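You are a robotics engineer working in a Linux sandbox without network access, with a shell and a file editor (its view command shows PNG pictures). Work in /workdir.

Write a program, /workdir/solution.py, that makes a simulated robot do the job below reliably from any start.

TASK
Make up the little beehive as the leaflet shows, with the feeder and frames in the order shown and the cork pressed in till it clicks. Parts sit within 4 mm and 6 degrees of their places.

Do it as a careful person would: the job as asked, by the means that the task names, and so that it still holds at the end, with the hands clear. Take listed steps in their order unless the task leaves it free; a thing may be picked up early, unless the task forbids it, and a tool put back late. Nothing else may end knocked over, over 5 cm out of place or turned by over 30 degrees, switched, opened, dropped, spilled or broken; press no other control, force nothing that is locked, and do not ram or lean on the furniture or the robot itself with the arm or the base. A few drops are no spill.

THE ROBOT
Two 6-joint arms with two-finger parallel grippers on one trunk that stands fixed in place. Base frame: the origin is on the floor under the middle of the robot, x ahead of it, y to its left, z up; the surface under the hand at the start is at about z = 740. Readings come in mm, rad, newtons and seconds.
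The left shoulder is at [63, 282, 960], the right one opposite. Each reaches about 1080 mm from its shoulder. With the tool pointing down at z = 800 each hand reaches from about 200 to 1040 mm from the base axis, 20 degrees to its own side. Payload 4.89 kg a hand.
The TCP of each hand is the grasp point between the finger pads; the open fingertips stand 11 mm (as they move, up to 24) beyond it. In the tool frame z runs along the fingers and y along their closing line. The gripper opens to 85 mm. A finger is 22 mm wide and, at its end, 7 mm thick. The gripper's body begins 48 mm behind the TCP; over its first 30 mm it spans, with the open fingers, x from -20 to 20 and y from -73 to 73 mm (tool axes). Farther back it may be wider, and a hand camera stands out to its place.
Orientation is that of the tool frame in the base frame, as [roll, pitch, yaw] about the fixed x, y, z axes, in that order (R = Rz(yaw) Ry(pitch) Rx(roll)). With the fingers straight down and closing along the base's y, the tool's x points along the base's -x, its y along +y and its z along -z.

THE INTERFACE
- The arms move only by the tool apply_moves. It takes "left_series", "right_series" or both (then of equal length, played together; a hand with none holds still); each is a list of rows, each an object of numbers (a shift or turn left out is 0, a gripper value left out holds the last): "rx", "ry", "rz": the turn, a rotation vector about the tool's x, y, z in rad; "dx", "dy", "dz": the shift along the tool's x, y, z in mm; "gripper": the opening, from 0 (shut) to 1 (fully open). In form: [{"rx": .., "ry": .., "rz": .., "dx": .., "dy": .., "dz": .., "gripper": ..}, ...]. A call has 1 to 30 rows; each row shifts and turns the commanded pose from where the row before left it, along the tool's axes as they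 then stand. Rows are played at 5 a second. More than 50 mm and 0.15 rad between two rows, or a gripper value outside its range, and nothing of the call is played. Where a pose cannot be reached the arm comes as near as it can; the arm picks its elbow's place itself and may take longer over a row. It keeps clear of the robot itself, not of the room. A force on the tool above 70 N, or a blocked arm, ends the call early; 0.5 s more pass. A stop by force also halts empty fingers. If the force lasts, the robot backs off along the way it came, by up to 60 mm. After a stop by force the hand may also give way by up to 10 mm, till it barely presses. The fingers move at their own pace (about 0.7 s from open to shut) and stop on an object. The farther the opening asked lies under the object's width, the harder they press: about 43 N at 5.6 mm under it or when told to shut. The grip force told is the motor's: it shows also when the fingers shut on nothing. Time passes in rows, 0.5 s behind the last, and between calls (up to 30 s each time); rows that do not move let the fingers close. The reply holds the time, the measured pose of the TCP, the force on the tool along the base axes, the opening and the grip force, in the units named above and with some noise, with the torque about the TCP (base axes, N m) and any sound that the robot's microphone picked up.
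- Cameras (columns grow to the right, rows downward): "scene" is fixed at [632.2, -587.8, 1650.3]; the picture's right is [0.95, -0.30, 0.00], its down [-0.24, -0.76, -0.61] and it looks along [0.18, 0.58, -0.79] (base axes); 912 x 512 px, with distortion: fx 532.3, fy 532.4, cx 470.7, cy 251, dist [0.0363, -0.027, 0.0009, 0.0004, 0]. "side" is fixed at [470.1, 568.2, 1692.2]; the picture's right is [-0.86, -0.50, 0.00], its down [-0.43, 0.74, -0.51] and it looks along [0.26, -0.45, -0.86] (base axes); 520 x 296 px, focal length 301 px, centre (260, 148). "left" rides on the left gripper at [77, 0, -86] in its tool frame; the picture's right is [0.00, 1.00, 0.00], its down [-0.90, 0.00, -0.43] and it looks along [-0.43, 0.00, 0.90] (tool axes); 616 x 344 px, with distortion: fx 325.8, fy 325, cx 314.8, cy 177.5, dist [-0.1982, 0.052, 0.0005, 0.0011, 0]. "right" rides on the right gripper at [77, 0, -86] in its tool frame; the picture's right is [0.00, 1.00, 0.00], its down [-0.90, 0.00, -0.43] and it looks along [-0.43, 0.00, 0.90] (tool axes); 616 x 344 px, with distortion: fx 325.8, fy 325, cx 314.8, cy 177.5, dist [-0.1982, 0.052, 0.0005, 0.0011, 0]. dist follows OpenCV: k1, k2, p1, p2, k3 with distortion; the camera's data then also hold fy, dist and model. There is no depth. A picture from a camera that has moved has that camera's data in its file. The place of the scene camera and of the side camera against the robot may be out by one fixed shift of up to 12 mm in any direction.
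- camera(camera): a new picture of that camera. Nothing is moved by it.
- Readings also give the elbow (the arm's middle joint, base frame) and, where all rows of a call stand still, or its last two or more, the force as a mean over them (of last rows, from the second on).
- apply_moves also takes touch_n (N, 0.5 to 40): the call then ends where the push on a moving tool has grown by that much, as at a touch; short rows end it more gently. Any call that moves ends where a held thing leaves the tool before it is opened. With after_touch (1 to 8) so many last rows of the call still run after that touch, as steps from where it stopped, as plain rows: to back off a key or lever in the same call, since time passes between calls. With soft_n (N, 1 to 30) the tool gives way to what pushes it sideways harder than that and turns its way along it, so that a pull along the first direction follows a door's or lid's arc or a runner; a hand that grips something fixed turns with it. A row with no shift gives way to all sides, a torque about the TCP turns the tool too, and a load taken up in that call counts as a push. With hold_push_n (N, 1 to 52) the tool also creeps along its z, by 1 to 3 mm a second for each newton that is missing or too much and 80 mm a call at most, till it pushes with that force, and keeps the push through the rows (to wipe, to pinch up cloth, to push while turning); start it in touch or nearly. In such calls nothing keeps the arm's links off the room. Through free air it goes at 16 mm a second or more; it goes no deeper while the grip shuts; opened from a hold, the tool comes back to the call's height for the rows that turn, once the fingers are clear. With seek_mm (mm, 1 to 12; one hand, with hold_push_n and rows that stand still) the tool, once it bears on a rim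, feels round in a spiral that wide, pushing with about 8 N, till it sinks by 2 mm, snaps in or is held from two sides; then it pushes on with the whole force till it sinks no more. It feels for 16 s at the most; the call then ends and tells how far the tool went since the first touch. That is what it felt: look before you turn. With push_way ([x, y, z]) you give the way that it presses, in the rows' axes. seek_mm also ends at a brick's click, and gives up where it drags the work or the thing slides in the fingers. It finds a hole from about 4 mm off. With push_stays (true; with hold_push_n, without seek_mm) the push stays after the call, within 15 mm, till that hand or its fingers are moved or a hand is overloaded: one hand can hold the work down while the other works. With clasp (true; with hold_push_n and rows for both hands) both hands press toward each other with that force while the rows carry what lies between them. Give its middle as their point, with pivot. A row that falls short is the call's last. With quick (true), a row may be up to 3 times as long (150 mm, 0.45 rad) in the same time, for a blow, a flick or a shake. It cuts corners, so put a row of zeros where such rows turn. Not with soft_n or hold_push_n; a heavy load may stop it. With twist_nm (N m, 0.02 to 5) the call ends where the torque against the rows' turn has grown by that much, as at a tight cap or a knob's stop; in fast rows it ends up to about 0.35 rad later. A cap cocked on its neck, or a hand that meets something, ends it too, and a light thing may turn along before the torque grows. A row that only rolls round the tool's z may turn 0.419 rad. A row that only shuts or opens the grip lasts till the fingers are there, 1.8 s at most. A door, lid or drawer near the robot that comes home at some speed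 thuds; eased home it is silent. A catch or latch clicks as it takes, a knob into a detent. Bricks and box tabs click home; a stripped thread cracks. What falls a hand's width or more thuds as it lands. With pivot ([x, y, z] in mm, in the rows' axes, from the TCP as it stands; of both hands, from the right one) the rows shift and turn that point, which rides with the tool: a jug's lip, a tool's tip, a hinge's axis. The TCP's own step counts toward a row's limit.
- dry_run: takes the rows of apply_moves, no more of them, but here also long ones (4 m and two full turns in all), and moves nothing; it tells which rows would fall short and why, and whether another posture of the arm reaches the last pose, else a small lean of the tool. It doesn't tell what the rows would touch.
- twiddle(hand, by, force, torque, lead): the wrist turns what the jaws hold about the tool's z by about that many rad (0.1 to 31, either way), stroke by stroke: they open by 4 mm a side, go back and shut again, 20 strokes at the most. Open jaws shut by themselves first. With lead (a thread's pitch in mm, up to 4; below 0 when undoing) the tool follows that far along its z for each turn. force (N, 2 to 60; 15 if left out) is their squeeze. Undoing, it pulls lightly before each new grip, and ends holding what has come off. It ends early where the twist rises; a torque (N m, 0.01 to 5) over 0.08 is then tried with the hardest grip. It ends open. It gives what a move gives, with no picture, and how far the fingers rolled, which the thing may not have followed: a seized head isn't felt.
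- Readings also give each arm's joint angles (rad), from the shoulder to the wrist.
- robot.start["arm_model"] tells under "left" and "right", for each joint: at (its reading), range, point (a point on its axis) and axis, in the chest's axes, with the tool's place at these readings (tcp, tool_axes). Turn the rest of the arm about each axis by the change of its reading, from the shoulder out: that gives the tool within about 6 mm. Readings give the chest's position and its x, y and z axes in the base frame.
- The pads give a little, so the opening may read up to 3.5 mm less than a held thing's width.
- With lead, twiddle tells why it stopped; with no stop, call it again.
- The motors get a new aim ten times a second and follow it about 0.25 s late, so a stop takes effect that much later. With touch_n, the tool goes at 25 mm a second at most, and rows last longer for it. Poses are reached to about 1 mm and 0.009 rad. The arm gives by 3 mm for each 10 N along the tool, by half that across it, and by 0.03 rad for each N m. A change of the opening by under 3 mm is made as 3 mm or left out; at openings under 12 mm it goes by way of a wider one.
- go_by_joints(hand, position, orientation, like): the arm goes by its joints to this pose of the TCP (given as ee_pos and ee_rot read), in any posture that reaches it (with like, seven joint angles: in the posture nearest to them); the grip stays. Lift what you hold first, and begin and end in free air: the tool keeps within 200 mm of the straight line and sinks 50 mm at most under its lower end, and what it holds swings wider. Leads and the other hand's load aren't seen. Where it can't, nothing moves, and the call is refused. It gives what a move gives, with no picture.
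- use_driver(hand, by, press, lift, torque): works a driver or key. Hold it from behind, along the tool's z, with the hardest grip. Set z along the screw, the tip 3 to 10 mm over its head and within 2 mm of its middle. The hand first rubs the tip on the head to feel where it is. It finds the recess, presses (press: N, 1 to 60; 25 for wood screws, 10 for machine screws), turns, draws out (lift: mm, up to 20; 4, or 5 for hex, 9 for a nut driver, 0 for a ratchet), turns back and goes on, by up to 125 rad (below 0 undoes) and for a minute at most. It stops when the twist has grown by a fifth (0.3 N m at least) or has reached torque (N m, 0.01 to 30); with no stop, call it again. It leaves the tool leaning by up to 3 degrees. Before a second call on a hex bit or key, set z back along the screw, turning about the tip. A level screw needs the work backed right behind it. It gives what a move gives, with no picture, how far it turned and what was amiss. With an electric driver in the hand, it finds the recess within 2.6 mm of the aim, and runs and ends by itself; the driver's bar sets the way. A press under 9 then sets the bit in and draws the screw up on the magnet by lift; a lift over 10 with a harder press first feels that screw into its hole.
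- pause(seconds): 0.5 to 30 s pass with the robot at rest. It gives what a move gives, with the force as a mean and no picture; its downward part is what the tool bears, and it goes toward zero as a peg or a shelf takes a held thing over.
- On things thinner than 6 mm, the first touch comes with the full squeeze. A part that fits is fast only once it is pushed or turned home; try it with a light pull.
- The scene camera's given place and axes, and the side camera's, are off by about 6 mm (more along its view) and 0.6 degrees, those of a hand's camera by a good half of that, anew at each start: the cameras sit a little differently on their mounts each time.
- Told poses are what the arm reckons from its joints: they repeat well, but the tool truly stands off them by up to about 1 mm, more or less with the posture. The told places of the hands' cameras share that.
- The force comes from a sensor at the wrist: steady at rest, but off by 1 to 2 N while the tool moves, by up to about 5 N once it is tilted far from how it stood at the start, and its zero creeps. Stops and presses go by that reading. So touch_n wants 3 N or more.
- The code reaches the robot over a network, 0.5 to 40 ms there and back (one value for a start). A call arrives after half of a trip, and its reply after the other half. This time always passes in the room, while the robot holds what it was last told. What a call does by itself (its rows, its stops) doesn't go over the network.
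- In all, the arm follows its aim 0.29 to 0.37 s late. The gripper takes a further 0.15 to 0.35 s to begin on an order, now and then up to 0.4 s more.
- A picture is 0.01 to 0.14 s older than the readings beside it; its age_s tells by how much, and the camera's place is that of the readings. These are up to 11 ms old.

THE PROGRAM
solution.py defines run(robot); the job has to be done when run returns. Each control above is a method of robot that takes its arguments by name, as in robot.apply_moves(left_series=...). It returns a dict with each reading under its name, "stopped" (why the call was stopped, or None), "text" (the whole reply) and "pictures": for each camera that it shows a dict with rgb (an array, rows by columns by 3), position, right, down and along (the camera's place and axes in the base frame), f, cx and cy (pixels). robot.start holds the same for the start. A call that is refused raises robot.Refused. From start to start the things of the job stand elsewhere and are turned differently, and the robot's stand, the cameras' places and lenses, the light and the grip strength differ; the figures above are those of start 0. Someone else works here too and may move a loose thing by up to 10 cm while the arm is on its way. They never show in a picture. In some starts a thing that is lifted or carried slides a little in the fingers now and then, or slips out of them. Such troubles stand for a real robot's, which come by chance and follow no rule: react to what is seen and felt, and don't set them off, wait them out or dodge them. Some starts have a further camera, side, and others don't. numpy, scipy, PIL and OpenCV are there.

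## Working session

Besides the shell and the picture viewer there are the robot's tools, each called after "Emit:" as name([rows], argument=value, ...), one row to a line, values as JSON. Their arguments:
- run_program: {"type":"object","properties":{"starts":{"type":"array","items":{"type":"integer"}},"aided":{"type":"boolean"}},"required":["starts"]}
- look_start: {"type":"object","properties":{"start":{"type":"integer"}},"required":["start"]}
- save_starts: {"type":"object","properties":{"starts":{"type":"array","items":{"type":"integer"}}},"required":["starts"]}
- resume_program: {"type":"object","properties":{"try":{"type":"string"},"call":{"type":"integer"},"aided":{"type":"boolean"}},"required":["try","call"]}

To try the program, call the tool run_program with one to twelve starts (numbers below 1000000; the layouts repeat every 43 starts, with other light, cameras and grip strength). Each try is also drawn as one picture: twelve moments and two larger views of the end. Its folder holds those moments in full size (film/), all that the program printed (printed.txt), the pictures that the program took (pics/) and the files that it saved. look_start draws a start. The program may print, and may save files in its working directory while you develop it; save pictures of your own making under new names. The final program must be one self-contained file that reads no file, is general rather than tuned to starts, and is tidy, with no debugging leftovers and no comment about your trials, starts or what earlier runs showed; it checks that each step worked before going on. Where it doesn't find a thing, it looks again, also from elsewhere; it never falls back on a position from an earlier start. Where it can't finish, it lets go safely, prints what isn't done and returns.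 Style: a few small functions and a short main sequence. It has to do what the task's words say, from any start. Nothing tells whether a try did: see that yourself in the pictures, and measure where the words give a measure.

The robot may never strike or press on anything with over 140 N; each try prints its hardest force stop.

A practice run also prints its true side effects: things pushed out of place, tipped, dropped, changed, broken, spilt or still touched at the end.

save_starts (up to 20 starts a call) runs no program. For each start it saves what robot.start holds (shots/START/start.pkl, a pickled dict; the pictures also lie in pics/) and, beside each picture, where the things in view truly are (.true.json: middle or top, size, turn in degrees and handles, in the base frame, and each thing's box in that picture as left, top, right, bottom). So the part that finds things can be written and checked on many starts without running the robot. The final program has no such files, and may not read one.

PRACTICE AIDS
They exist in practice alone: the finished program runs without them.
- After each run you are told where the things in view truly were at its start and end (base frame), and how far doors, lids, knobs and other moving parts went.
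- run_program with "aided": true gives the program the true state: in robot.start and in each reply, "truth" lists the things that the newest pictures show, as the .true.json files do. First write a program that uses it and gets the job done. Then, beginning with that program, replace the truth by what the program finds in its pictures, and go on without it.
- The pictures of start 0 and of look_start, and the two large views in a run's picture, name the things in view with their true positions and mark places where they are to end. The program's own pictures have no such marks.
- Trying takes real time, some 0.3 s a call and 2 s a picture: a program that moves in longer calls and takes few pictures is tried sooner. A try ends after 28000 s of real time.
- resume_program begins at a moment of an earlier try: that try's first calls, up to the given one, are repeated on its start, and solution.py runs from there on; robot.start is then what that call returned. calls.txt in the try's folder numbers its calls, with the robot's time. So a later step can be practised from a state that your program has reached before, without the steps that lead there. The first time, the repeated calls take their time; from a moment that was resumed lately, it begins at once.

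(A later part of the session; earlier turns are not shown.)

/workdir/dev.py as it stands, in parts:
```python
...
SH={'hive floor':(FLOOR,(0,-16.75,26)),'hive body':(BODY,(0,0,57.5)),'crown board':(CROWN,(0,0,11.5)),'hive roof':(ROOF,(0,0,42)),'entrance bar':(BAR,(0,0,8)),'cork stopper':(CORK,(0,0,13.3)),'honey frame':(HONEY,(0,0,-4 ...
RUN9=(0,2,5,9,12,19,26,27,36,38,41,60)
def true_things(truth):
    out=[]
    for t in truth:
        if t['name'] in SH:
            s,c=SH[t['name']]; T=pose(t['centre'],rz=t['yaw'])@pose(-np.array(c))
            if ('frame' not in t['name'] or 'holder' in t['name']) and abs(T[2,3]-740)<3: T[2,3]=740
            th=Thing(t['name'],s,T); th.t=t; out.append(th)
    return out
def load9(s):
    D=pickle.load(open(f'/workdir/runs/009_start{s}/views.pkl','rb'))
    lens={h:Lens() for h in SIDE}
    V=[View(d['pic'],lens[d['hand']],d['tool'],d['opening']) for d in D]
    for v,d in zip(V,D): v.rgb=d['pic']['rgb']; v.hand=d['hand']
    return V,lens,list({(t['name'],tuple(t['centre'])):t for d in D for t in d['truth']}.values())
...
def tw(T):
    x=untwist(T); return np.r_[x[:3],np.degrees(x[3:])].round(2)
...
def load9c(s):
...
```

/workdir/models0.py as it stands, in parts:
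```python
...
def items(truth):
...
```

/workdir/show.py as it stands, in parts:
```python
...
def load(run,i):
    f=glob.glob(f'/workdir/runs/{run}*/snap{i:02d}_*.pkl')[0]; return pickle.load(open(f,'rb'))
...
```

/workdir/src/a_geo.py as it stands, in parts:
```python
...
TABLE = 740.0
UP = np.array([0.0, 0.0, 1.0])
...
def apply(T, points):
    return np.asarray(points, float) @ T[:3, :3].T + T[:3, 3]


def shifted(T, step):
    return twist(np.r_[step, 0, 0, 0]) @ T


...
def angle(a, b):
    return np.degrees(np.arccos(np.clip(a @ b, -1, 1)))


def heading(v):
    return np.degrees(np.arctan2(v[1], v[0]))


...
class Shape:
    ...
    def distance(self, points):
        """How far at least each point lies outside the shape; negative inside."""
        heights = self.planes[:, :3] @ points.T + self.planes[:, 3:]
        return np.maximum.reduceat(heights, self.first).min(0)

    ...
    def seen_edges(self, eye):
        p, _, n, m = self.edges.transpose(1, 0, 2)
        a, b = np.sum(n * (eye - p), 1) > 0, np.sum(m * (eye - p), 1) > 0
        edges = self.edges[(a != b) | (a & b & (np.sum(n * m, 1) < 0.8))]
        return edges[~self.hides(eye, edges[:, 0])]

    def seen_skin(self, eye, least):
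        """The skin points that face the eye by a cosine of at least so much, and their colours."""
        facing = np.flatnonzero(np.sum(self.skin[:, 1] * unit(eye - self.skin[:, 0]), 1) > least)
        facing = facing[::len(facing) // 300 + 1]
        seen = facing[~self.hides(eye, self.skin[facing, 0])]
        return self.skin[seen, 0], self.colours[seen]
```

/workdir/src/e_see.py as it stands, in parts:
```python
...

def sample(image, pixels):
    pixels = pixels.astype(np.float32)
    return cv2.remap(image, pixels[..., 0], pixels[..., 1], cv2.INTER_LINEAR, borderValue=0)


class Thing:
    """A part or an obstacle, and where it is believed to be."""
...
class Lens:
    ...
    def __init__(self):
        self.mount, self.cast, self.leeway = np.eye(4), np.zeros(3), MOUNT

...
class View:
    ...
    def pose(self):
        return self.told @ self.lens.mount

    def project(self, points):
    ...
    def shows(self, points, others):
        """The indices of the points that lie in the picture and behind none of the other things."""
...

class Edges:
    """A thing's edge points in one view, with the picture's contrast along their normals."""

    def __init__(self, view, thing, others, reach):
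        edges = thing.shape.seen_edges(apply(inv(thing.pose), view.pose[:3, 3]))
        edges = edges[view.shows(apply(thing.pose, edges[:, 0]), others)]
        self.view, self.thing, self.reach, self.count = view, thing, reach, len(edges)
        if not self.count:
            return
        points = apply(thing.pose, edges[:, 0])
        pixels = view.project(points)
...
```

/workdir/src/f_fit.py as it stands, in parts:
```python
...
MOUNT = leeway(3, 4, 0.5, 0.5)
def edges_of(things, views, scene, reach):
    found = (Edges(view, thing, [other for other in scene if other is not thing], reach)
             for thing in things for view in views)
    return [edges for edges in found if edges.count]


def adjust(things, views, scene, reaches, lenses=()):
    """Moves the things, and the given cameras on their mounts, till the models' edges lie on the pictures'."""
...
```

View /workdir/pics/a.png

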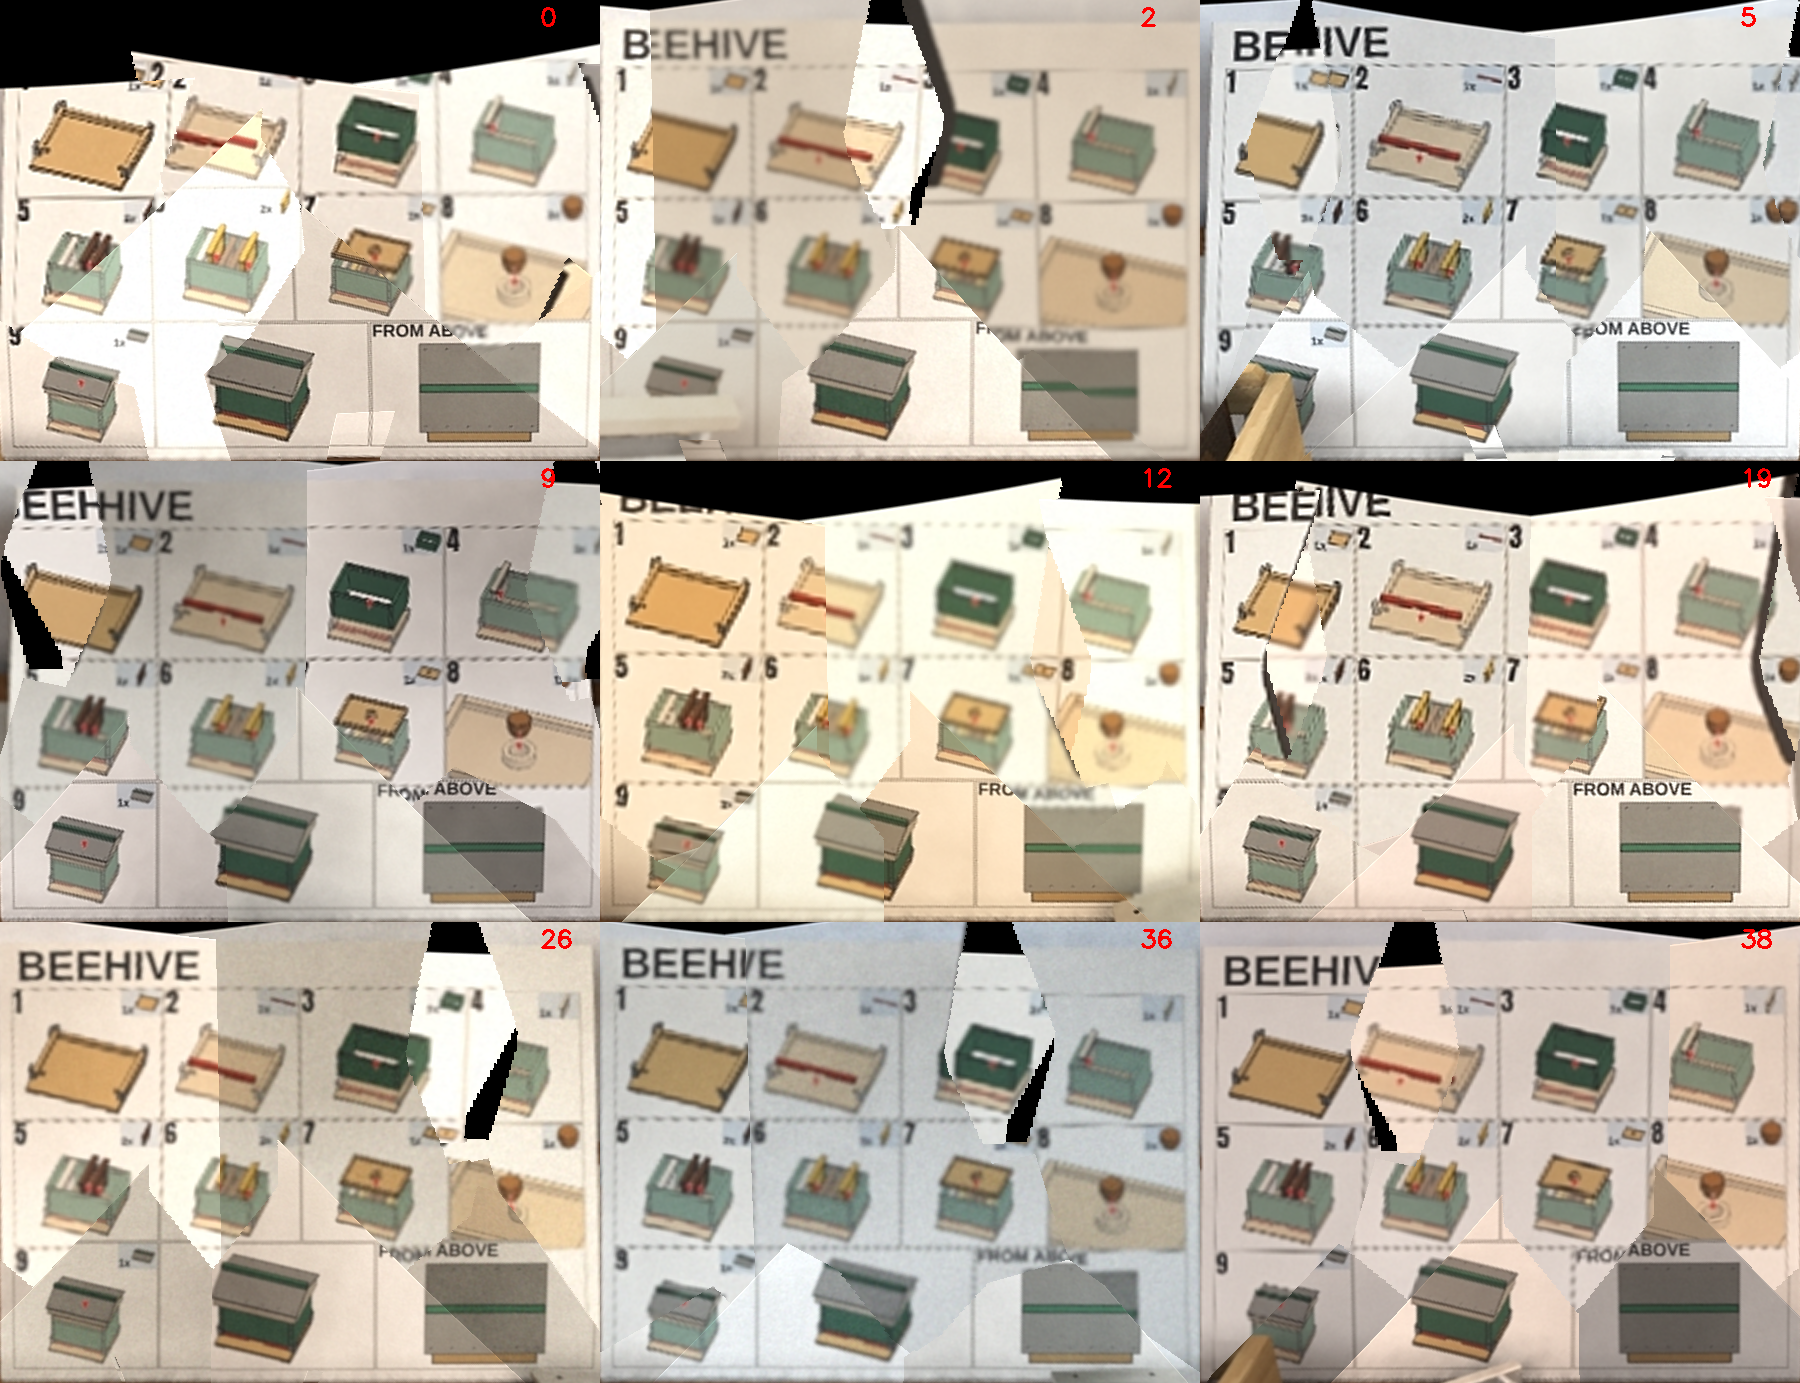

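```bash
cd /workdir
cat > t4.py <<'EOF'
from dev import *
f=lambda a:np.c_[a[:,0]-a[:,1],a[:,2]-a[:,1],a[:,1]]
for s in (9,12,36):
    V,lens,th=load9c(s)
    for n,v in enumerate(V):
        o={}
        for t in th:
            if t.t['tilt'] or t.name not in('hive floor','hive roof','cork stopper','hive body'): continue
            P,c=t.shape.seen_skin(apply(inv(t.pose),v.pose[:3,3]),0.5)
            P=apply(t.pose,P); i=v.shows(P,[o for o in th if o is not t])
            if len(i)>5: o[t.name[5:]]=np.median(f(sample(v.image,v.project(P[i])[None])[0]),0).round(2).tolist()
        im=f(v.image[v.free>.5])
        print(s,n,'all',im.mean(0).round(2),{k:np.round(x,2).tolist() for k,x in o.items()})
EOF
python3 t4.py
```

```text
9 0 all [ 0.22 -0.3   4.76] {'floor': [0.17, -0.31, 5.27], 'body': [-0.34, -0.19, 5.07], 'roof': [0.05, -0.1, 4.87]}
9 1 all [ 0.18 -0.2   4.92] {'roof': [0.1, -0.12, 4.89], 'stopper': [0.24, -0.38, 5.1]}
9 2 all [ 0.16 -0.21  4.85] {'floor': [0.17, -0.3, 5.07], 'roof': [0.03, -0.04, 4.98], 'stopper': [0.24, -0.37, 5.03]}
9 3 all [ 0.21 -0.29  4.76] {'floor': [0.17, -0.31, 5.23], 'body': [-0.4, -0.24, 4.39], 'roof': [0.02, -0.05, 5.07], 'stopper': [0.26, -0.36, 4.89]}
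9 4 all [ 0.22 -0.24  4.7 ] {'floor': [0.17, -0.3, 5.19], 'roof': [0.04, -0.1, 4.84]}
9 5 all [ 0.21 -0.28  4.87] {'floor': [0.17, -0.31, 5.22], 'body': [-0.3, -0.24, 4.54], 'roof': [0.03, -0.11, 4.77], 'stopper': [0.26, -0.35, 4.85]}
9 6 all [ 0.2  -0.26  4.89] {'floor': [0.17, -0.31, 5.27], 'body': [-0.29, -0.24, 4.55], 'roof': [0.03, -0.03, 5.0], 'stopper': [0.27, -0.36, 4.91]}
9 7 all [ 0.29 -0.3   4.85] {'floor': [0.19, -0.29, 5.28], 'roof': [0.04, -0.02, 5.15], 'stopper': [0.29, -0.36, 4.9]}
9 8 all [ 0.18 -0.2   4.93] {'roof': [0.05, -0.05, 4.98]}
9 9 all [ 0.16 -0.21  4.87] {'floor': [0.19, -0.29, 5.12], 'body': [-0.29, -0.21, 4.47], 'roof': [0.04, -0.05, 5.01], 'stopper': [0.28, -0.35, 4.9]}
9 10 all [ 0.21 -0.27  4.83] {'floor': [0.19, -0.29, 5.26], 'body': [-0.3, -0.22, 4.52], 'roof': [0.04, -0.01, 5.12], 'stopper': [0.27, -0.35, 5.0]}
9 11 all [ 0.25 -0.26  4.87] {'floor': [0.19, -0.3, 5.22], 'roof': [0.06, -0.03, 4.81], 'stopper': [0.28, -0.36, 4.94]}
9 12 all [ 0.19 -0.24  4.8 ] {'floor': [0.19, -0.3, 5.19], 'body': [-0.29, -0.22, 4.5], 'roof': [0.05, -0.02, 4.83], 'stopper': [0.28, -0.35, 4.88]}
9 13 all [ 0.25 -0.27  4.65] {'floor': [0.19, -0.28, 5.25], 'body': [-0.28, -0.22, 4.56], 'stopper': [0.28, -0.36, 4.97]}
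12 0 all [ 0.32 -0.42  4.94] {'floor': [0.24, -0.43, 5.29], 'body': [-0.26, -0.3, 5.22], 'roof': [0.13, -0.19, 5.18]}
12 1 all [ 0.26 -0.35  4.95] {'floor': [0.26, -0.44, 5.29], 'body': [-0.25, -0.3, 5.1], 'roof': [0.14, -0.2, 5.08], 'stopper': [0.34, -0.48, 5.0]}
12 2 all [ 0.25 -0.36  4.97] {'floor': [0.25, -0.44, 5.3], 'body': [-0.25, -0.3, 5.02], 'roof': [0.12, -0.2, 5.21], 'stopper': [0.33, -0.49, 5.14]}
12 3 all [ 0.31 -0.43  4.92] {'floor': [0.25, -0.43, 5.3], 'body': [-0.29, -0.31, 4.83], 'roof': [0.12, -0.18, 5.24], 'stopper': [0.33, -0.48, 5.09]}
12 4 all [ 0.28 -0.39  4.92] {'floor': [0.25, -0.42, 5.26], 'body': [-0.26, -0.33, 4.62], 'roof': [0.14, -0.2, 5.0], 'stopper': [0.33, -0.49, 5.16]}
12 5 all [ 0.28 -0.4   4.94] {'floor': [0.25, -0.43, 5.29], 'body': [-0.29, -0.32, 5.15], 'roof': [0.12, -0.18, 5.21], 'stopper': [0.33, -0.49, 5.07]}
12 6 all [ 0.27 -0.38  4.96] {'floor': [0.25, -0.43, 5.27], 'body': [-0.26, -0.35, 4.81], 'roof': [0.12, -0.17, 5.26], 'stopper': [0.33, -0.5, 5.16]}
12 7 all [ 0.28 -0.39  5.11] {'floor': [0.15, -0.37, 5.47], 'body': [-0.33, -0.32, 5.01], 'roof': [0.05, -0.13, 5.43]}
12 8 all [ 0.21 -0.29  5.06] {'floor': [0.19, -0.4, 5.34], 'roof': [0.06, -0.14, 5.28], 'stopper': [0.25, -0.45, 5.26]}
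12 9 all [ 0.14 -0.3   5.04] {'floor': [0.18, -0.39, 5.34], 'body': [-0.33, -0.3, 4.9], 'roof': [0.06, -0.14, 5.25], 'stopper': [0.25, -0.45, 5.31]}
12 10 all [ 0.23 -0.36  5.07] {'floor': [0.16, -0.37, 5.42], 'body': [-0.34, -0.3, 4.84], 'roof': [0.06, -0.14, 5.31], 'stopper': [0.24, -0.44, 5.31]}
12 11 all [ 0.24 -0.35  5.09] {'floor': [0.17, -0.37, 5.39], 'roof': [0.06, -0.15, 5.26], 'stopper': [0.26, -0.44, 5.07]}
12 12 all [ 0.14 -0.32  5.07] {'floor': [0.17, -0.37, 5.42], 'body': [-0.33, -0.31, 4.93], 'roof': [0.05, -0.13, 5.34], 'stopper': [0.26, -0.44, 5.1]}
12 13 all [ 0.21 -0.36  4.98] {'floor': [0.17, -0.36, 5.38], 'body': [-0.31, -0.31, 4.91]}
36 0 all [ 0.18 -0.25  4.93] {'floor': [0.13, -0.27, 5.35], 'body': [-0.41, -0.18, 4.73], 'roof': [0.06, -0.08, 4.95]}
36 1 all [ 0.14 -0.18  4.9 ] {}
36 2 all [ 0.15 -0.2   4.87] {'floor': [0.14, -0.27, 5.14], 'roof': [0.01, -0.01, 4.94], 'stopper': [0.21, -0.33, 4.75]}
36 3 all [ 0.18 -0.26  4.95] {'floor': [0.13, -0.26, 5.4], 'body': [-0.36, -0.15, 5.21], 'roof': [-0.0, -0.02, 5.24], 'stopper': [0.21, -0.33, 5.13]}
36 4 all [ 0.18 -0.23  4.94] {'floor': [0.13, -0.25, 5.45], 'body': [-0.36, -0.13, 4.75], 'roof': [0.02, -0.02, 5.12], 'stopper': [0.21, -0.33, 5.15]}
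36 5 all [ 0.16 -0.24  5.06] {'floor': [0.13, -0.26, 5.39], 'body': [-0.42, -0.16, 5.27], 'roof': [0.02, -0.02, 4.94], 'stopper': [0.22, -0.33, 5.02]}
36 6 all [ 0.14 -0.23  5.01] {'floor': [0.13, -0.26, 5.35], 'body': [-0.37, -0.19, 4.8], 'roof': [0.0, -0.03, 4.97], 'stopper': [0.21, -0.34, 5.23]}
36 7 all [ 0.18 -0.23  4.89] {'floor': [0.11, -0.24, 5.27], 'body': [-0.37, -0.19, 4.65], 'roof': [-0.03, 0.01, 5.18], 'stopper': [0.18, -0.3, 5.18]}
36 8 all [ 0.1  -0.15  4.89] {'roof': [-0.03, -0.0, 4.97]}
36 9 all [ 0.09 -0.14  4.83] {'body': [-0.36, -0.15, 4.4], 'roof': [-0.03, 0.0, 5.02]}
36 10 all [ 0.13 -0.22  5.  ] {'floor': [0.11, -0.24, 5.4], 'body': [-0.42, -0.17, 4.76], 'roof': [-0.02, 0.02, 5.29], 'stopper': [0.19, -0.31, 5.28]}
36 11 all [ 0.18 -0.23  5.11] {'floor': [0.11, -0.25, 5.41], 'roof': [0.0, -0.01, 5.02], 'stopper': [0.21, -0.31, 5.07]}
36 12 all [ 0.11 -0.21  4.98] {'floor': [0.11, -0.25, 5.36], 'body': [-0.38, -0.19, 4.66], 'roof': [-0.01, -0.01, 5.0], 'stopper': [0.19, -0.32, 5.24]}
36 13 all [ 0.15 -0.22  4.87] {'floor': [0.11, -0.24, 5.36], 'body': [-0.38, -0.19, 4.78]}
```

```bash
cd /workdir && python3 - <<'EOF'
p='/workdir/src/e_see.py'; s=open(p).read()
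s=s.replace('''def sample(image, pixels):''','''# Each colour as log red and log blue over green, how far these stray, and its range of log green.
COLOURS = {"pine": (0.18, -0.32, 0.05, 4.95, 6), "steel": (0.08, -0.12, 0.12, 4, 6), "red": (0.78, -0.26, 0.15, 4, 6),
           "green": (-0.33, -0.22, 0.12, 4, 6), "white": (0.05, -0.07, 0.06, 4.9, 6), "grey": (0.05, -0.07, 0.06, 4.6, 6),
           "brown": (0.34, -0.34, 0.06, 4, 4.9), "yellow": (0.15, -0.6, 0.08, 4.9, 6), "cork": (0.27, -0.38, 0.04, 4.85, 6),
           "comb": (0.22, -0.4, 0.15, 3, 6)}


def tint(shades):
    return shades - shades[..., 1:2]


def likeness(shades, colour, doubt):
    """From 0 to 1: how much these log colours look like the named one."""
    red, blue, stray, dark, bright = COLOURS[colour]
    off = np.sum((tint(shades) - np.float32([red, 0, blue])) ** 2, -1) / (stray ** 2 + doubt ** 2)
    return np.exp(-0.5 * (off + ((shades[..., 1] - shades[..., 1].clip(dark, bright)) / 0.2) ** 2))


def sample(image, pixels):''')
s=s.replace("self.mount, self.cast, self.leeway = np.eye(4), np.zeros(3), MOUNT","self.mount, self.leeway, self.cast, self.doubt = np.eye(4), MOUNT, np.zeros(3, np.float32), 0.07")
s=s.replace('''

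class Edges:''','''
    def skin(self, thing, others):
        """The log colours that the picture has on the thing, and the colours due there."""
        points, colours = thing.shape.seen_skin(apply(inv(thing.pose), self.pose[:3, 3]), 0.45)
        points = apply(thing.pose, points)
        seen = self.shows(points, others)
        if not len(seen):
            return np.zeros((0, 3)), colours[:0]
        return sample(self.image, self.project(points[seen])[None])[0] - self.lens.cast, colours[seen]


class Edges:''')
open(p,'w').write(s)
EOF
cat >> src/f_fit.py <<'EOF'


def agreement(thing, views, scene):
    """From 0 to 1: how well the pictures bear out the thing's edges and colours where it is believed to be."""
    hits, likes = [np.zeros(8)], [np.zeros(2)]
    for edges in edges_of([thing], views, scene, 3):
        offsets, clear = edges.peaks()
        hits.append(clear * np.exp(-(offsets / 1.3) ** 2))
        shades, colours = edges.view.skin(thing, [other for other in scene if other is not thing])
        likes += [likeness(shades[colours == c], c, edges.view.lens.doubt) for c in set(colours)]
    return np.sqrt(np.concatenate(hits).mean() * np.concatenate(likes).mean())


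class Maps:
    """The pictures laid onto level planes: how edges run there and which colours show."""
    CELL = 4.0

    def __init__(self, views, low, high):
        self.views, self.layers = views, {}
        self.grid = np.mgrid[low[0]:high[0]:self.CELL, low[1]:high[1]:self.CELL].transpose(1, 2, 0)

    def layer(self, height, colour):
        if (height, colour) not in self.layers:
            total, weight = 0, 0.3
            for view in self.views:
                pixels = view.project(np.dstack([self.grid, np.full(self.grid.shape[:2], height)]))
                shades = cv2.GaussianBlur(sample(view.image, pixels), (3, 3), 0.6) - view.lens.cast
                seen = cv2.erode(np.floor(sample(view.free, pixels)), np.ones((5, 5)))
                dx, dy = np.gradient(shades, axis=(0, 1))
                run = np.stack([dx * dx - dy * dy, 2 * dx * dy]).sum(3) / (np.sum(dx * dx + dy * dy, 2) + 0.02)
                total = total + seen * np.stack([*run, likeness(shades, colour, view.lens.doubt)])
                weight = weight + seen
            self.layers[height, colour] = [cv2.GaussianBlur(m, (3, 3), 0.7) for m in total / weight]
        return self.layers[height, colour]

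    def search(self, shape, stance, turns, count):
        """The likeliest poses of a shape that stands so, but anywhere and turned by any of these."""
        eye = apply(inv(stance), 1e4 * UP)
        edges, (skin, colours) = shape.seen_edges(eye), shape.seen_skin(eye, 0.5)
        colour = max(set(colours), key=list(colours).count)
        points, runs = apply(stance, edges[:, 0]), edges[:, 1] @ stance[:3, :3].T
        levels = np.where(abs(runs[:, 2]) < 0.1, points[:, 2].round(), np.nan)
        heights = sorted(set(levels[levels > 0]), key=lambda h: -np.sum(levels == h))[:3]
        pick = np.flatnonzero(np.isin(levels, heights))
        pick = pick[::len(pick) // 70 + 1]
        skin = apply(stance, skin[colours == colour][::len(skin) // 30 + 1])
        pad, size = int(2 * shape.radius / self.CELL), self.grid.shape[:2]
        layers = {h: np.pad(self.layer(h, colour), ((0, 0), (pad, pad), (pad, pad))) for h in heights}

        def shifted_layer(point):
            i, j = (point[:2] / self.CELL).round().astype(int) + pad
            return layers[min(heights, key=lambda h: abs(h - point[2]))][:, i:i + size[0], j:j + size[1]]

        peaks = []
        for turn in turns:
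            R = pose(rz=turn)
            across = 2 * np.radians(turn + 90) + 2 * np.arctan2(runs[pick, 1], runs[pick, 0])
            lined = sum(cv2.addWeighted(m[0], np.cos(a), m[1], np.sin(a), 0)
                        for m, a in zip(map(shifted_layer, apply(R, points[pick])), across)) / len(pick)
            score = lined * sum(shifted_layer(p)[2] for p in apply(R, skin)) / len(skin)
            cells = np.argwhere((score == cv2.dilate(score, np.ones((7, 7)))) & (score > 0.3 * score.max()))
            peaks += [(score[i, j], *self.grid[i, j], turn) for i, j in cells]
        best = []
        for peak in sorted(peaks, reverse=True):
            if len(best) < count and all(np.abs(np.subtract(peak, b)[1:]).max() > 14 for b in best):
                best.append(peak)
        return [pose((x, y, 0), rz=turn) @ stance for _, x, y, turn in best]


def resting(shape, rx=0, ry=0, height=TABLE):
    """The stance of a shape that is turned so and lies on a level at this height."""
    T = pose(rx=rx, ry=ry) @ pose(-shape.middle)
    return shifted(T, (height - apply(T, shape.corners)[:, 2].min()) * UP)


def gap(shape, T, things):
    """About how far a shape at this pose keeps from the things."""
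    least = 99.0
    for thing in things:
        if norm(apply(T, shape.middle) - thing.middle) < shape.radius + thing.shape.radius + 30:
            relative = inv(thing.pose) @ T
            least = min(least, thing.shape.distance(apply(relative, shape.points)).min(),
                        shape.distance(apply(inv(relative), thing.shape.points)).min())
    return least


def best_fit(thing, guesses, views, others, reaches=(8, 5, 3)):
    """Fits the thing from each guess. Gives the best agreement and its pose."""
    best = 0, None
    for guess in guesses:
        trial = Thing(thing.name, thing.shape, guess)
        trial.leeway, trial.axes = thing.leeway, thing.axes
        adjust([trial], views, others, reaches)
        score = agreement(trial, views, others)
        if score > best[0] and gap(trial.shape, trial.pose, others) > -4:
            best = score, trial.pose
    return best
EOF
cat > t5.py <<'EOF'
from dev import *
def err(t,T):
    d=apply(T,t.shape.middle)-t.middle; y=heading(T[:3,0])-heading(t.pose[:3,0]); m=360 if t.name in('hive floor','hive leaflet') else 180
    return round(norm(d[:2])),round((y+m/2)%m-m/2)
for s in map(int,sys.argv[1:]) if sys.argv[1:] else RUN9:
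    V,lens,tr=load9(s); th={t.name:t for t in true_things(tr)}
    S=[V[i] for i in(0,1,2,3,7,8,9,10)]
    maps=Maps(S,(380,-700),(1300,700)); found=[]
    for n in('hive body','hive roof','hive floor','frame holder','crown board'):
        t0=time.time(); t=th[n]
        G=maps.search(t.shape,resting(t.shape),range(0,360 if n=='hive floor' else 180,4),4); t1=time.time()
        me=Thing(n,t.shape); sc=[best_fit(me,[g],S,found) for g in G]
        print(s,n,[err(t,g) for g in G],[(round(a,2),err(t,T)) for a,T in sc if a],round(t1-t0,1),round(time.time()-t1,1))
        me.pose=max(sc,key=lambda x:x[0])[1]; found.append(me)
    adjust(found,S,found,(8,6,4,3,2),list(lens.values()))
    cal=pickle.load(open('cal9.pkl','rb'))[s][0]
    print('   cal err',[tw(inv(cal[h])@lens[h].mount).tolist() for h in lens],[round(agreement(t,S,found),2) for t in found])
EOF
python3 t5.py 0 12 38 2>&1 | sed 's/np.float64//g'
```

```text
0 hive body [(4, 0), (30, 0), (21, 16), (13, -16)] [((0.69), (2, 0)), ((0.41), (29, 0)), ((0.4), (20, 16)), ((0.39), (12, -15))] 0.5 0.4
0 hive roof [(10, 0), (27, -4), (452, 4), (372, 4)] [((0.72), (3, -1)), ((0.54), (28, -2)), ((0.42), (454, 4)), ((0.39), (368, 5))] 0.4 0.3
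0 hive floor [(5, -1), (13, 179), (6, 179), (5, 99)] [((0.65), (3, 0)), ((0.51), (12, 179)), ((0.49), (3, 179)), ((0.44), (7, 99))] 0.7 0.6
0 frame holder [(3, -2), (62, -90), (321, -10), (305, -18)] [((0.5), (2, 0)), ((0.3), (62, -90))] 0.5 0.7
0 crown board [(3, -1), (328, -21), (283, 71), (313, -21)] [((0.65), (3, 0))] 0.3 0.3
   cal err [[0.27, 0.77, 0.21, 0.08, -0.04, -0.01], [-0.03, 0.42, 0.19, 0.04, -0.01, 0.0]] [(0.84), (0.87), (0.8), (0.56), (0.81)]
12 hive body [(4, 2), (2, -14), (42, -86), (24, 10)] [((0.54), (2, 0)), ((0.35), (3, -11)), ((0.25), (43, -86)), ((0.3), (22, 10))] 0.5 0.4
12 hive roof [(3, 1), (3, -3), (31, -7), (58, 5)] [((0.57), (4, -1)), ((0.56), (4, -1)), ((0.36), (23, -5)), ((0.43), (62, 0))] 0.3 0.3
12 hive floor [(3, 2), (3, -178), (372, -78), (367, -70)] [((0.49), (2, 1)), ((0.37), (4, -179)), ((0.33), (373, -77))] 0.6 0.5
12 frame holder [(2, -2), (367, 66), (61, -90), (333, -6)] [((0.34), (3, -1)), ((0.2), (61, 90))] 0.5 0.7
12 crown board [(4, -1), (369, 67), (16, -17), (13, 15)] [((0.47), (5, -1)), ((0.37), (13, -15)), ((0.38), (11, 11))] 0.3 0.2
   cal err [[-0.24, -0.25, -0.1, 0.01, -0.03, -0.0], [-0.8, 0.46, 0.2, 0.1, 0.03, 0.02]] [(0.76), (0.7), (0.61), (0.41), (0.66)]
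38 hive body [(2, 2), (28, -6), (6, -14), (46, 6)] [((0.55), (3, 1)), ((0.32), (31, -5)), ((0.37), (5, -12)), ((0.3), (47, 6))] 0.4 0.3
38 hive roof [(2, -1), (333, 3), (349, 3), (371, 3)] [((0.59), (3, 0)), ((0.31), (331, 1)), ((0.3), (351, 2)), ((0.28), (370, 3))] 0.3 0.3
38 hive floor [(6, -1), (11, -177), (305, -81), (19, -9)] [((0.54), (4, 0)), ((0.47), (11, -178)), ((0.39), (307, -81)), ((0.4), (17, -8))] 0.6 0.5
38 frame holder [(4, 1), (48, 1), (365, 77), (352, 89)] [((0.38), (4, 0)), ((0.25), (47, 0))] 0.4 0.6
38 crown board [(5, 0), (293, 84), (309, 88), (9, -16)] [((0.64), (5, 0)), ((0.47), (6, -13))] 0.2 0.2
   cal err [[0.93, -0.99, 0.29, -0.02, -0.04, -0.02], [1.52, 0.04, 0.26, 0.04, -0.04, -0.02]] [(0.82), (0.85), (0.76), (0.51), (0.84)]
```

```bash
cd /workdir && cat > t6.py <<'EOF'
from dev import *
def err(ts,T):
    t=min(ts,key=lambda t:norm(apply(T,t.shape.middle)-t.middle))
    d=apply(T,t.shape.middle)-t.middle; y=heading(T[:3,1])-heading(t.pose[:3,1]); m=360 if t.name in('hive floor','hive leaflet') else 180
    return round(norm(d)),round((y+m/2)%m-m/2),round(angle(T[:3,2],UP))
for s in map(int,sys.argv[1:]) if sys.argv[1:] else RUN9:
    V,lens,tr=load9(s); th={}
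    for t in true_things(tr): th.setdefault(t.name,[]).append(t)
    S=[V[i] for i in(0,1,2,3,7,8,9,10)]
    maps=Maps(S,(380,-700),(1300,700)); found=[]; line=[]
    for n in('hive body','hive roof','hive floor','frame holder','crown board'):
        me=Thing(n,SH[n][0])
        G=maps.search(me.shape,resting(me.shape),range(0,360 if n=='hive floor' else 180,4),4)
        sc,me.pose=best_fit(me,G,S,found); found.append(me); line.append((round(sc,2),err(th[n],me.pose)[:2]))
    adjust(found,S,found,(8,6,4,3,2),list(lens.values()))
    print(s,line)
    for l in lens.values():
        sk=[v.skin(found[2],found[:2]+found[3:]) for v in S if v.lens is l]
        a=np.vstack([x[c=='pine'] for x,c in sk]); l.cast=(np.median(tint(a),0)-[.18,0,-.32]).astype(np.float32); l.doubt=.02
    maps=Maps(S,(380,-700),(1300,700)); holder=found[3]
    slots=[holder.pose@pose((44*k,0,109)) for k in range(-2,3)]
    for n in('hive leaflet','honey frame','honey frame','brood frame','brood frame','frame feeder','entrance bar','cork stopper'):
        me=Thing(n,SH[n][0]); t0=time.time()
        if n=='hive leaflet': G=maps.search(me.shape,resting(me.shape),range(-180,0,3),4)
        elif n=='cork stopper': G=maps.search(me.shape,resting(me.shape),[0],6)
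        elif n=='entrance bar': G=maps.search(me.shape,resting(me.shape),range(0,180,3),4)
        else:
            G=[g for g in slots if gap(me.shape,g,found)>-4]+maps.search(me.shape,resting(me.shape),range(0,180,4),3)+maps.search(me.shape,resting(me.shape,ry=90),range(0,360,5),3)
            me.leeway=LOOSE
        sc=sorted([best_fit(me,[g],S,found) for g in G],key=lambda x:-x[0])
        print('    ',n,[(round(a,2),err(th[n],T) if n in th else T[:2,3].round()) for a,T in sc if a][:4],round(time.time()-t0,1))
        me.pose=sc[0][1]
        if me.pose is not None: found.append(me)
EOF
python3 t6.py 2>&1 | sed 's/np.float64//g'
```

```text
0 [((0.69), (2, 0)), ((0.72), (3, -1)), ((0.65), (3, 0)), ((0.5), (2, 0)), ((0.65), (3, 0))]
     hive leaflet [((0.56), (32, 0, 0)), ((0.53), (48, 0, 0)), ((0.48), (129, 0, 0))] 0.7
     honey frame [((0.66), (1, 0, 2)), ((0.66), (1, 0, 2)), ((0.62), (2, 0, 3)), ((0.61), (1, 0, 0))] 1.2
     honey frame [((0.7), (2, 0, 3)), ((0.7), (1, 0, 0)), ((0.65), (1, 0, 2)), ((0.45), (45, 0, 0))] 0.8
     brood frame [((0.76), (2, 0, 0)), ((0.76), (2, 0, 0)), ((0.76), (1, 0, 0)), ((0.45), (43, 0, 0))] 0.9
     brood frame [((0.77), (2, 0, 0)), ((0.76), (1, 0, 0)), ((0.28), (88, 0, 2)), ((0.13), (43, 0, 1))] 0.8
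     frame feeder [((0.73), (2, 0, 0)), ((0.31), (259, -86, 9)), ((0.15), (535, 84, 86)), ((0.0), (133, 0, 1))] 1.3
     entrance bar [((0.83), (2, -1, 0)), ((0.45), (6, -11, 0)), ((0.39), (41, 12, 0)), ((0.38), (76, 6, 0))] 0.5
     cork stopper [((0.8), (2, -67, 0))] 0.1
2 [((0.66), (3, 0)), ((0.61), (5, 0)), ((0.58), (4, 1)), ((0.42), (3, 0)), ((0.52), (9, 0))]
     hive leaflet [((0.49), (82, 0, 0)), ((0.47), (67, 0, 0)), ((0.46), (106, 0, 0)), ((0.44), (119, -1, 0))] 0.8
     honey frame [((0.6), (2, 0, 0)), ((0.52), (2, 0, 0)), ((0.36), (87, 0, 1)), ((0.32), (44, 0, 0))] 1.3
     honey frame [((0.6), (2, 0, 0)), ((0.55), (2, 0, 0)), ((0.36), (87, 0, 1)), ((0.31), (44, 0, 0))] 0.9
     brood frame [((0.65), (1, 0, 1)), ((0.57), (2, 0, 0)), ((0.45), (88, 0, 1)), ((0.17), (44, 0, 0))] 1.0
     brood frame [((0.65), (1, 0, 1)), ((0.57), (2, 0, 0)), ((0.42), (88, 0, 1)), ((0.17), (44, 0, 0))] 0.9
     frame feeder [((0.68), (1, 0, 6)), ((0.41), (395, -7, 4)), ((0.4), (427, -6, 2)), ((0.04), (252, 77, 1))] 1.3
     entrance bar [((0.79), (1, 0, 0)), ((0.36), (7, 12, 0))] 0.5
     cork stopper [((0.65), (2, 20, 0))] 0.1
5 [((0.64), (2, 0)), ((0.68), (1, 0)), ((0.56), (1, 0)), ((0.47), (1, 0)), ((0.41), (12, 0))]
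     hive leaflet [((0.53), (110, 1, 0)), ((0.51), (48, 0, 0)), ((0.51), (73, 0, 0))] 0.8
     honey frame [((0.66), (1, 0, 0)), ((0.6), (2, 0, 0)), ((0.4), (44, 0, 0)), ((0.34), (88, 0, 0))] 1.3
     honey frame [((0.66), (1, 0, 0)), ((0.63), (2, 0, 0)), ((0.49), (4, -2, 1)), ((0.4), (44, 0, 1))] 0.9
     brood frame [((0.76), (1, 0, 0)), ((0.67), (1, 0, 1)), ((0.48), (88, 0, 0)), ((0.34), (45, 2, 3))] 1.0
     brood frame [((0.76), (1, 0, 0)), ((0.67), (1, 0, 1)), ((0.45), (88, 0, 0)), ((0.3), (44, 1, 3))] 0.9
     frame feeder [((0.79), (1, 0, 88)), ((0.78), (1, 0, 88)), ((0.56), (12, 1, 88)), ((0.49), (36, 3, 5))] 1.5
     entrance bar [((0.84), (0, 0, 0)), ((0.5), (68, 1, 0)), ((0.44), (5, -10, 0))] 0.6
     cork stopper [((0.75), (1, -77, 0))] 0.2
9 [((0.72), (1, 0)), ((0.79), (1, 0)), ((0.79), (1, 0)), ((0.48), (1, 0)), ((0.65), (12, 0))]
     hive leaflet [((0.66), (0, 0, 0)), ((0.59), (10, 0, 0)), ((0.54), (61, 0, 0)), ((0.53), (58, 0, 0))] 0.8
     honey frame [((0.69), (1, 0, 1)), ((0.69), (1, 0, 1)), ((0.62), (1, 0, 0)), ((0.61), (1, 0, 1))] 1.2
     honey frame [((0.69), (1, 0, 0)), ((0.4), (44, 0, 1)), ((0.37), (89, 0, 1)), ((0.29), (44, 2, 5))] 0.8
     brood frame [((0.74), (2, 0, 1)), ((0.72), (1, 0, 1)), ((0.71), (1, -1, 2)), ((0.32), (989, 16, 8))] 0.9
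     brood frame [((0.74), (2, 0, 1)), ((0.72), (1, 0, 1)), ((0.53), (88, 0, 0)), ((0.32), (989, 16, 8))] 0.8
     frame feeder [((0.76), (1, 0, 88)), ((0.57), (5, 5, 87)), ((0.5), (13, 2, 88)), ((0.39), (63, 10, 8))] 1.3
     entrance bar [((0.86), (1, 0, 0)), ((0.34), (36, -13, 0)), ((0.28), (25, -23, 0))] 0.5
     cork stopper [((0.73), (1, 24, 0))] 0.1
12 [((0.54), (2, 0)), ((0.57), (4, -1)), ((0.49), (2, 1)), ((0.34), (3, -1)), ((0.47), (5, -1))]
     hive leaflet [] 0.8
     honey frame [((0.55), (2, 0, 0)), ((0.54), (2, 0, 1)), ((0.54), (2, -1, 0)), ((0.52), (2, 0, 1))] 1.2
     honey frame [((0.54), (2, 0, 1)), ((0.54), (1, -1, 0)), ((0.52), (2, 0, 2)), ((0.32), (88, 0, 1))] 0.8
     brood frame [((0.73), (1, 0, 0)), ((0.67), (2, 0, 1)), ((0.33), (44, -1, 1)), ((0.28), (87, 0, 1))] 0.9
     brood frame [((0.73), (1, 0, 0)), ((0.67), (2, 0, 1)), ((0.33), (44, -1, 1)), ((0.28), (87, 0, 1))] 0.9
     frame feeder [((0.54), (2, 0, 0)), ((0.4), (568, 81, 8)), ((0.0), (43, 0, 2))] 1.3
     entrance bar [((0.87), (1, 0, 0)), ((0.48), (0, 9, 0)), ((0.44), (5, -11, 0)), ((0.27), (81, 20, 0))] 0.4
     cork stopper [((0.79), (1, -87, 0))] 0.1
19 [((0.69), (3, 0)), ((0.66), (7, 0)), ((0.67), (6, 0)), ((0.44), (3, -1)), ((0.64), (7, 0))]
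     hive leaflet [((0.57), (38, 0, 0)), ((0.55), (28, 0, 0)), ((0.53), (46, 0, 0)), ((0.52), (109, 0, 0))] 0.8
     honey frame [((0.59), (2, -1, 0)), ((0.58), (3, -1, 1)), ((0.56), (2, -1, 1)), ((0.42), (42, 0, 1))] 1.2
     honey frame [((0.57), (2, 0, 0)), ((0.56), (2, -1, 1)), ((0.42), (42, 0, 1)), ((0.35), (86, 0, 0))] 0.8
     brood frame [((0.79), (1, 0, 0)), ((0.74), (3, -1, 1)), ((0.42), (42, 0, 0)), ((0.42), (46, 0, 1))] 0.9
     brood frame [((0.79), (1, 0, 0)), ((0.74), (3, -1, 1)), ((0.42), (42, 0, 0)), ((0.31), (87, -1, 1))] 0.8
     frame feeder [((0.68), (1, 0, 0)), ((0.4), (45, 0, 0)), ((0.02), (580, -86, 109)), ((0.0), (135, -1, 2))] 1.3
     entrance bar [((0.85), (1, 0, 0)), ((0.41), (3, -11, 0)), ((0.39), (8, 12, 0)), ((0.34), (14, 14, 0))] 0.5
     cork stopper [((0.77), (2, -54, 0))] 0.1
26 [((0.66), (3, 0)), ((0.69), (4, 0)), ((0.7), (4, 1)), ((0.39), (2, 1)), ((0.71), (4, 0))]
     hive leaflet [((0.6), (2, 0, 0)), ((0.58), (1, 0, 0)), ((0.5), (29, 0, 0)), ((0.45), (76, 0, 0))] 0.8
     honey frame [((0.75), (2, 0, 0)), ((0.64), (2, 0, 1)), ((0.57), (3, -2, 2)), ((0.41), (46, 0, 1))] 1.2
     honey frame [((0.75), (2, 0, 0)), ((0.68), (2, 0, 1)), ((0.62), (2, -2, 2)), ((0.4), (46, 0, 1))] 0.8
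     brood frame [((0.71), (2, -1, 2)), ((0.71), (1, 0, 1)), ((0.62), (2, 0, 1)), ((0.45), (88, 0, 0))] 1.0
     brood frame [((0.62), (2, 0, 1)), ((0.42), (88, 0, 0)), ((0.3), (44, 0, 1))] 0.8
     frame feeder [((0.76), (1, 1, 6)), ((0.41), (774, -46, 3)), ((0.0), (141, 50, 2))] 1.2
     entrance bar [((0.85), (1, 0, 0)), ((0.4), (25, -11, 0)), ((0.39), (5, 11, 0)), ((0.31), (32, 16, 0))] 0.5
     cork stopper [((0.76), (2, -88, 0))] 0.1
27 [((0.66), (2, 0)), ((0.69), (4, 0)), ((0.62), (2, 1)), ((0.48), (2, 0)), ((0.58), (5, -2))]
     hive leaflet [((0.66), array([1100., -215.])), ((0.5), array([1098., -278.]))] 0.7
     honey frame [((0.72), (2, 0, 0)), ((0.72), (2, 0, 1)), ((0.64), (2, 0, 0)), ((0.36), (43, 0, 1))] 1.2
     honey frame [((0.73), (2, 0, 0)), ((0.72), (2, 0, 0)), ((0.34), (43, 0, 0)), ((0.33), (89, 0, 0))] 0.9
     brood frame [((0.73), (1, 0, 0)), ((0.72), (1, 0, 0)), ((0.7), (2, 0, 2)), ((0.43), (612, -87, 8))] 1.0
     brood frame [((0.73), (1, 0, 0)), ((0.72), (1, 0, 0)), ((0.7), (2, 0, 2)), ((0.43), (612, -87, 8))] 0.9
     frame feeder [((0.77), (2, -1, 1)), ((0.77), (2, -1, 1)), ((0.42), (15, 2, 7)), ((0.0), (329, -90, 1))] 1.3
     entrance bar [((0.87), (1, 0, 0)), ((0.46), (3, 8, 0)), ((0.44), (5, -11, 0)), ((0.37), (49, -14, 0))] 0.5
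     cork stopper [((0.68), (2, 1, 0))] 0.1
36 [((0.51), (6, 1)), ((0.56), (4, 0)), ((0.5), (4, 1)), ((0.36), (2, 0)), ((0.46), (5, 0))]
     hive leaflet [((0.64), (4, 0, 0)), ((0.62), (8, 0, 0)), ((0.55), (77, 0, 0)), ((0.46), (137, -1, 0))] 0.8
     honey frame [((0.68), (2, 0, 0)), ((0.62), (2, 0, 1)), ((0.54), (516, 4, 92)), ((0.39), (45, 0, 1))] 1.2
     honey frame [((0.71), (2, 0, 0)), ((0.68), (2, 0, 0)), ((0.54), (516, 4, 92)), ((0.39), (45, 0, 1))] 0.8
     brood frame [((0.73), (1, 0, 1)), ((0.73), (2, 0, 0)), ((0.55), (433, 4, 92)), ((0.36), (43, 2, 4))] 0.9
     brood frame [((0.73), (1, 0, 1)), ((0.73), (2, 0, 0)), ((0.55), (433, 4, 92)), ((0.41), (88, 0, 0))] 0.8
     frame feeder [((0.77), (2, -1, 88)), ((0.51), (12, -1, 89)), ((0.38), (405, -81, 6)), ((0.19), (581, -83, 4))] 1.3
     entrance bar [((0.84), (1, 0, 0)), ((0.41), (9, -10, 0)), ((0.38), (7, 13, 0)), ((0.34), (51, -15, 0))] 0.5
     cork stopper [((0.73), (2, 3, 0))] 0.1
38 [((0.55), (3, 1)), ((0.59), (3, 0)), ((0.54), (4, 0)), ((0.38), (4, 0)), ((0.64), (5, 0))]
     hive leaflet [((0.67), (1, 0, 0)), ((0.53), (30, 0, 0)), ((0.5), (49, 0, 0)), ((0.38), (152, -4, 0))] 0.8
     honey frame [((0.76), (1, 0, 0)), ((0.76), (1, 0, 0)), ((0.63), (2, 0, 0)), ((0.58), (5, 0, 4))] 1.2
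     honey frame [((0.76), (1, 0, 0)), ((0.72), (2, 0, 0)), ((0.72), (4, 0, 4)), ((0.6), (2, 0, 0))] 0.8
     brood frame [((0.73), (1, 0, 0)), ((0.72), (1, 0, 1)), ((0.62), (3, 0, 1)), ((0.57), (87, 0, 0))] 0.9
     brood frame [((0.73), (1, 0, 0)), ((0.62), (3, 0, 1)), ((0.54), (87, 0, 0)), ((0.32), (952, 10, 10))] 0.8
     frame feeder [((0.63), (9, -1, 86)), ((0.49), (7, -1, 93)), ((0.38), (58, -26, 5)), ((0.02), (204, 57, 6))] 1.4
     entrance bar [((0.57), (50, 0, 0))] 0.5
     cork stopper [((0.65), (2, -42, 0))] 0.1
41 [((0.65), (1, 0)), ((0.72), (2, 0)), ((0.65), (3, -1)), ((0.47), (3, 0)), ((0.63), (3, 0))]
     hive leaflet [((0.58), (80, 0, 0)), ((0.57), (114, 0, 0)), ((0.56), (67, 0, 0)), ((0.48), (153, 0, 0))] 0.7
     honey frame [((0.74), (1, 0, 0)), ((0.68), (2, 0, 0)), ((0.62), (2, -1, 2)), ((0.4), (44, 0, 0))] 1.2
     honey frame [((0.75), (2, 0, 0)), ((0.74), (1, 0, 0)), ((0.69), (1, -1, 1)), ((0.38), (45, 0, 1))] 0.8
     brood frame [((0.76), (1, 0, 0)), ((0.76), (1, 0, 0)), ((0.72), (2, -1, 1)), ((0.49), (87, 0, 0))] 0.9
     brood frame [((0.76), (1, 0, 0)), ((0.76), (1, 0, 0)), ((0.47), (87, 0, 0)), ((0.46), (585, 85, 3))] 0.8
     frame feeder [((0.76), (2, 0, 1)), ((0.55), (5, -8, 5)), ((0.53), (12, 15, 0)), ((0.03), (141, 88, 4))] 1.2
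     entrance bar [((0.88), (1, 0, 0)), ((0.34), (46, -13, 0)), ((0.33), (13, 10, 0)), ((0.31), (15, -13, 0))] 0.4
     cork stopper [((0.8), (1, -63, 0))] 0.1
60 [((0.6), (2, 0)), ((0.81), (2, 0)), ((0.7), (2, 0)), ((0.49), (4, -1)), ((0.77), (2, 0))]
     hive leaflet [((0.7), array([1053.,  -87.])), ((0.56), array([1053., -123.])), ((0.55), array([1053., -168.])), ((0.51), array([1053., -153.]))] 0.8
     honey frame [((0.72), (2, 0, 0)), ((0.64), (2, 0, 0)), ((0.63), (1, -1, 1)), ((0.37), (45, 1, 4))] 1.3
     honey frame [((0.74), (2, 0, 0)), ((0.73), (2, 0, 0)), ((0.72), (2, 0, 0)), ((0.36), (46, 0, 1))] 0.9
     brood frame [((0.75), (1, 0, 0)), ((0.74), (2, -1, 0)), ((0.6), (555, 86, 5)), ((0.57), (552, 90, 3))] 0.9
     brood frame [((0.75), (1, 0, 0)), ((0.74), (2, -1, 0)), ((0.6), (555, 86, 5)), ((0.57), (552, 90, 3))] 0.9
     frame feeder [((0.8), (3, -1, 1)), ((0.51), (9, 9, 1)), ((0.47), (12, 13, 2)), ((0.0), (315, 65, 1))] 1.4
     entrance bar [((0.82), (2, 0, 0))] 0.5
     cork stopper [((0.75), (2, -15, 0))] 0.1
```

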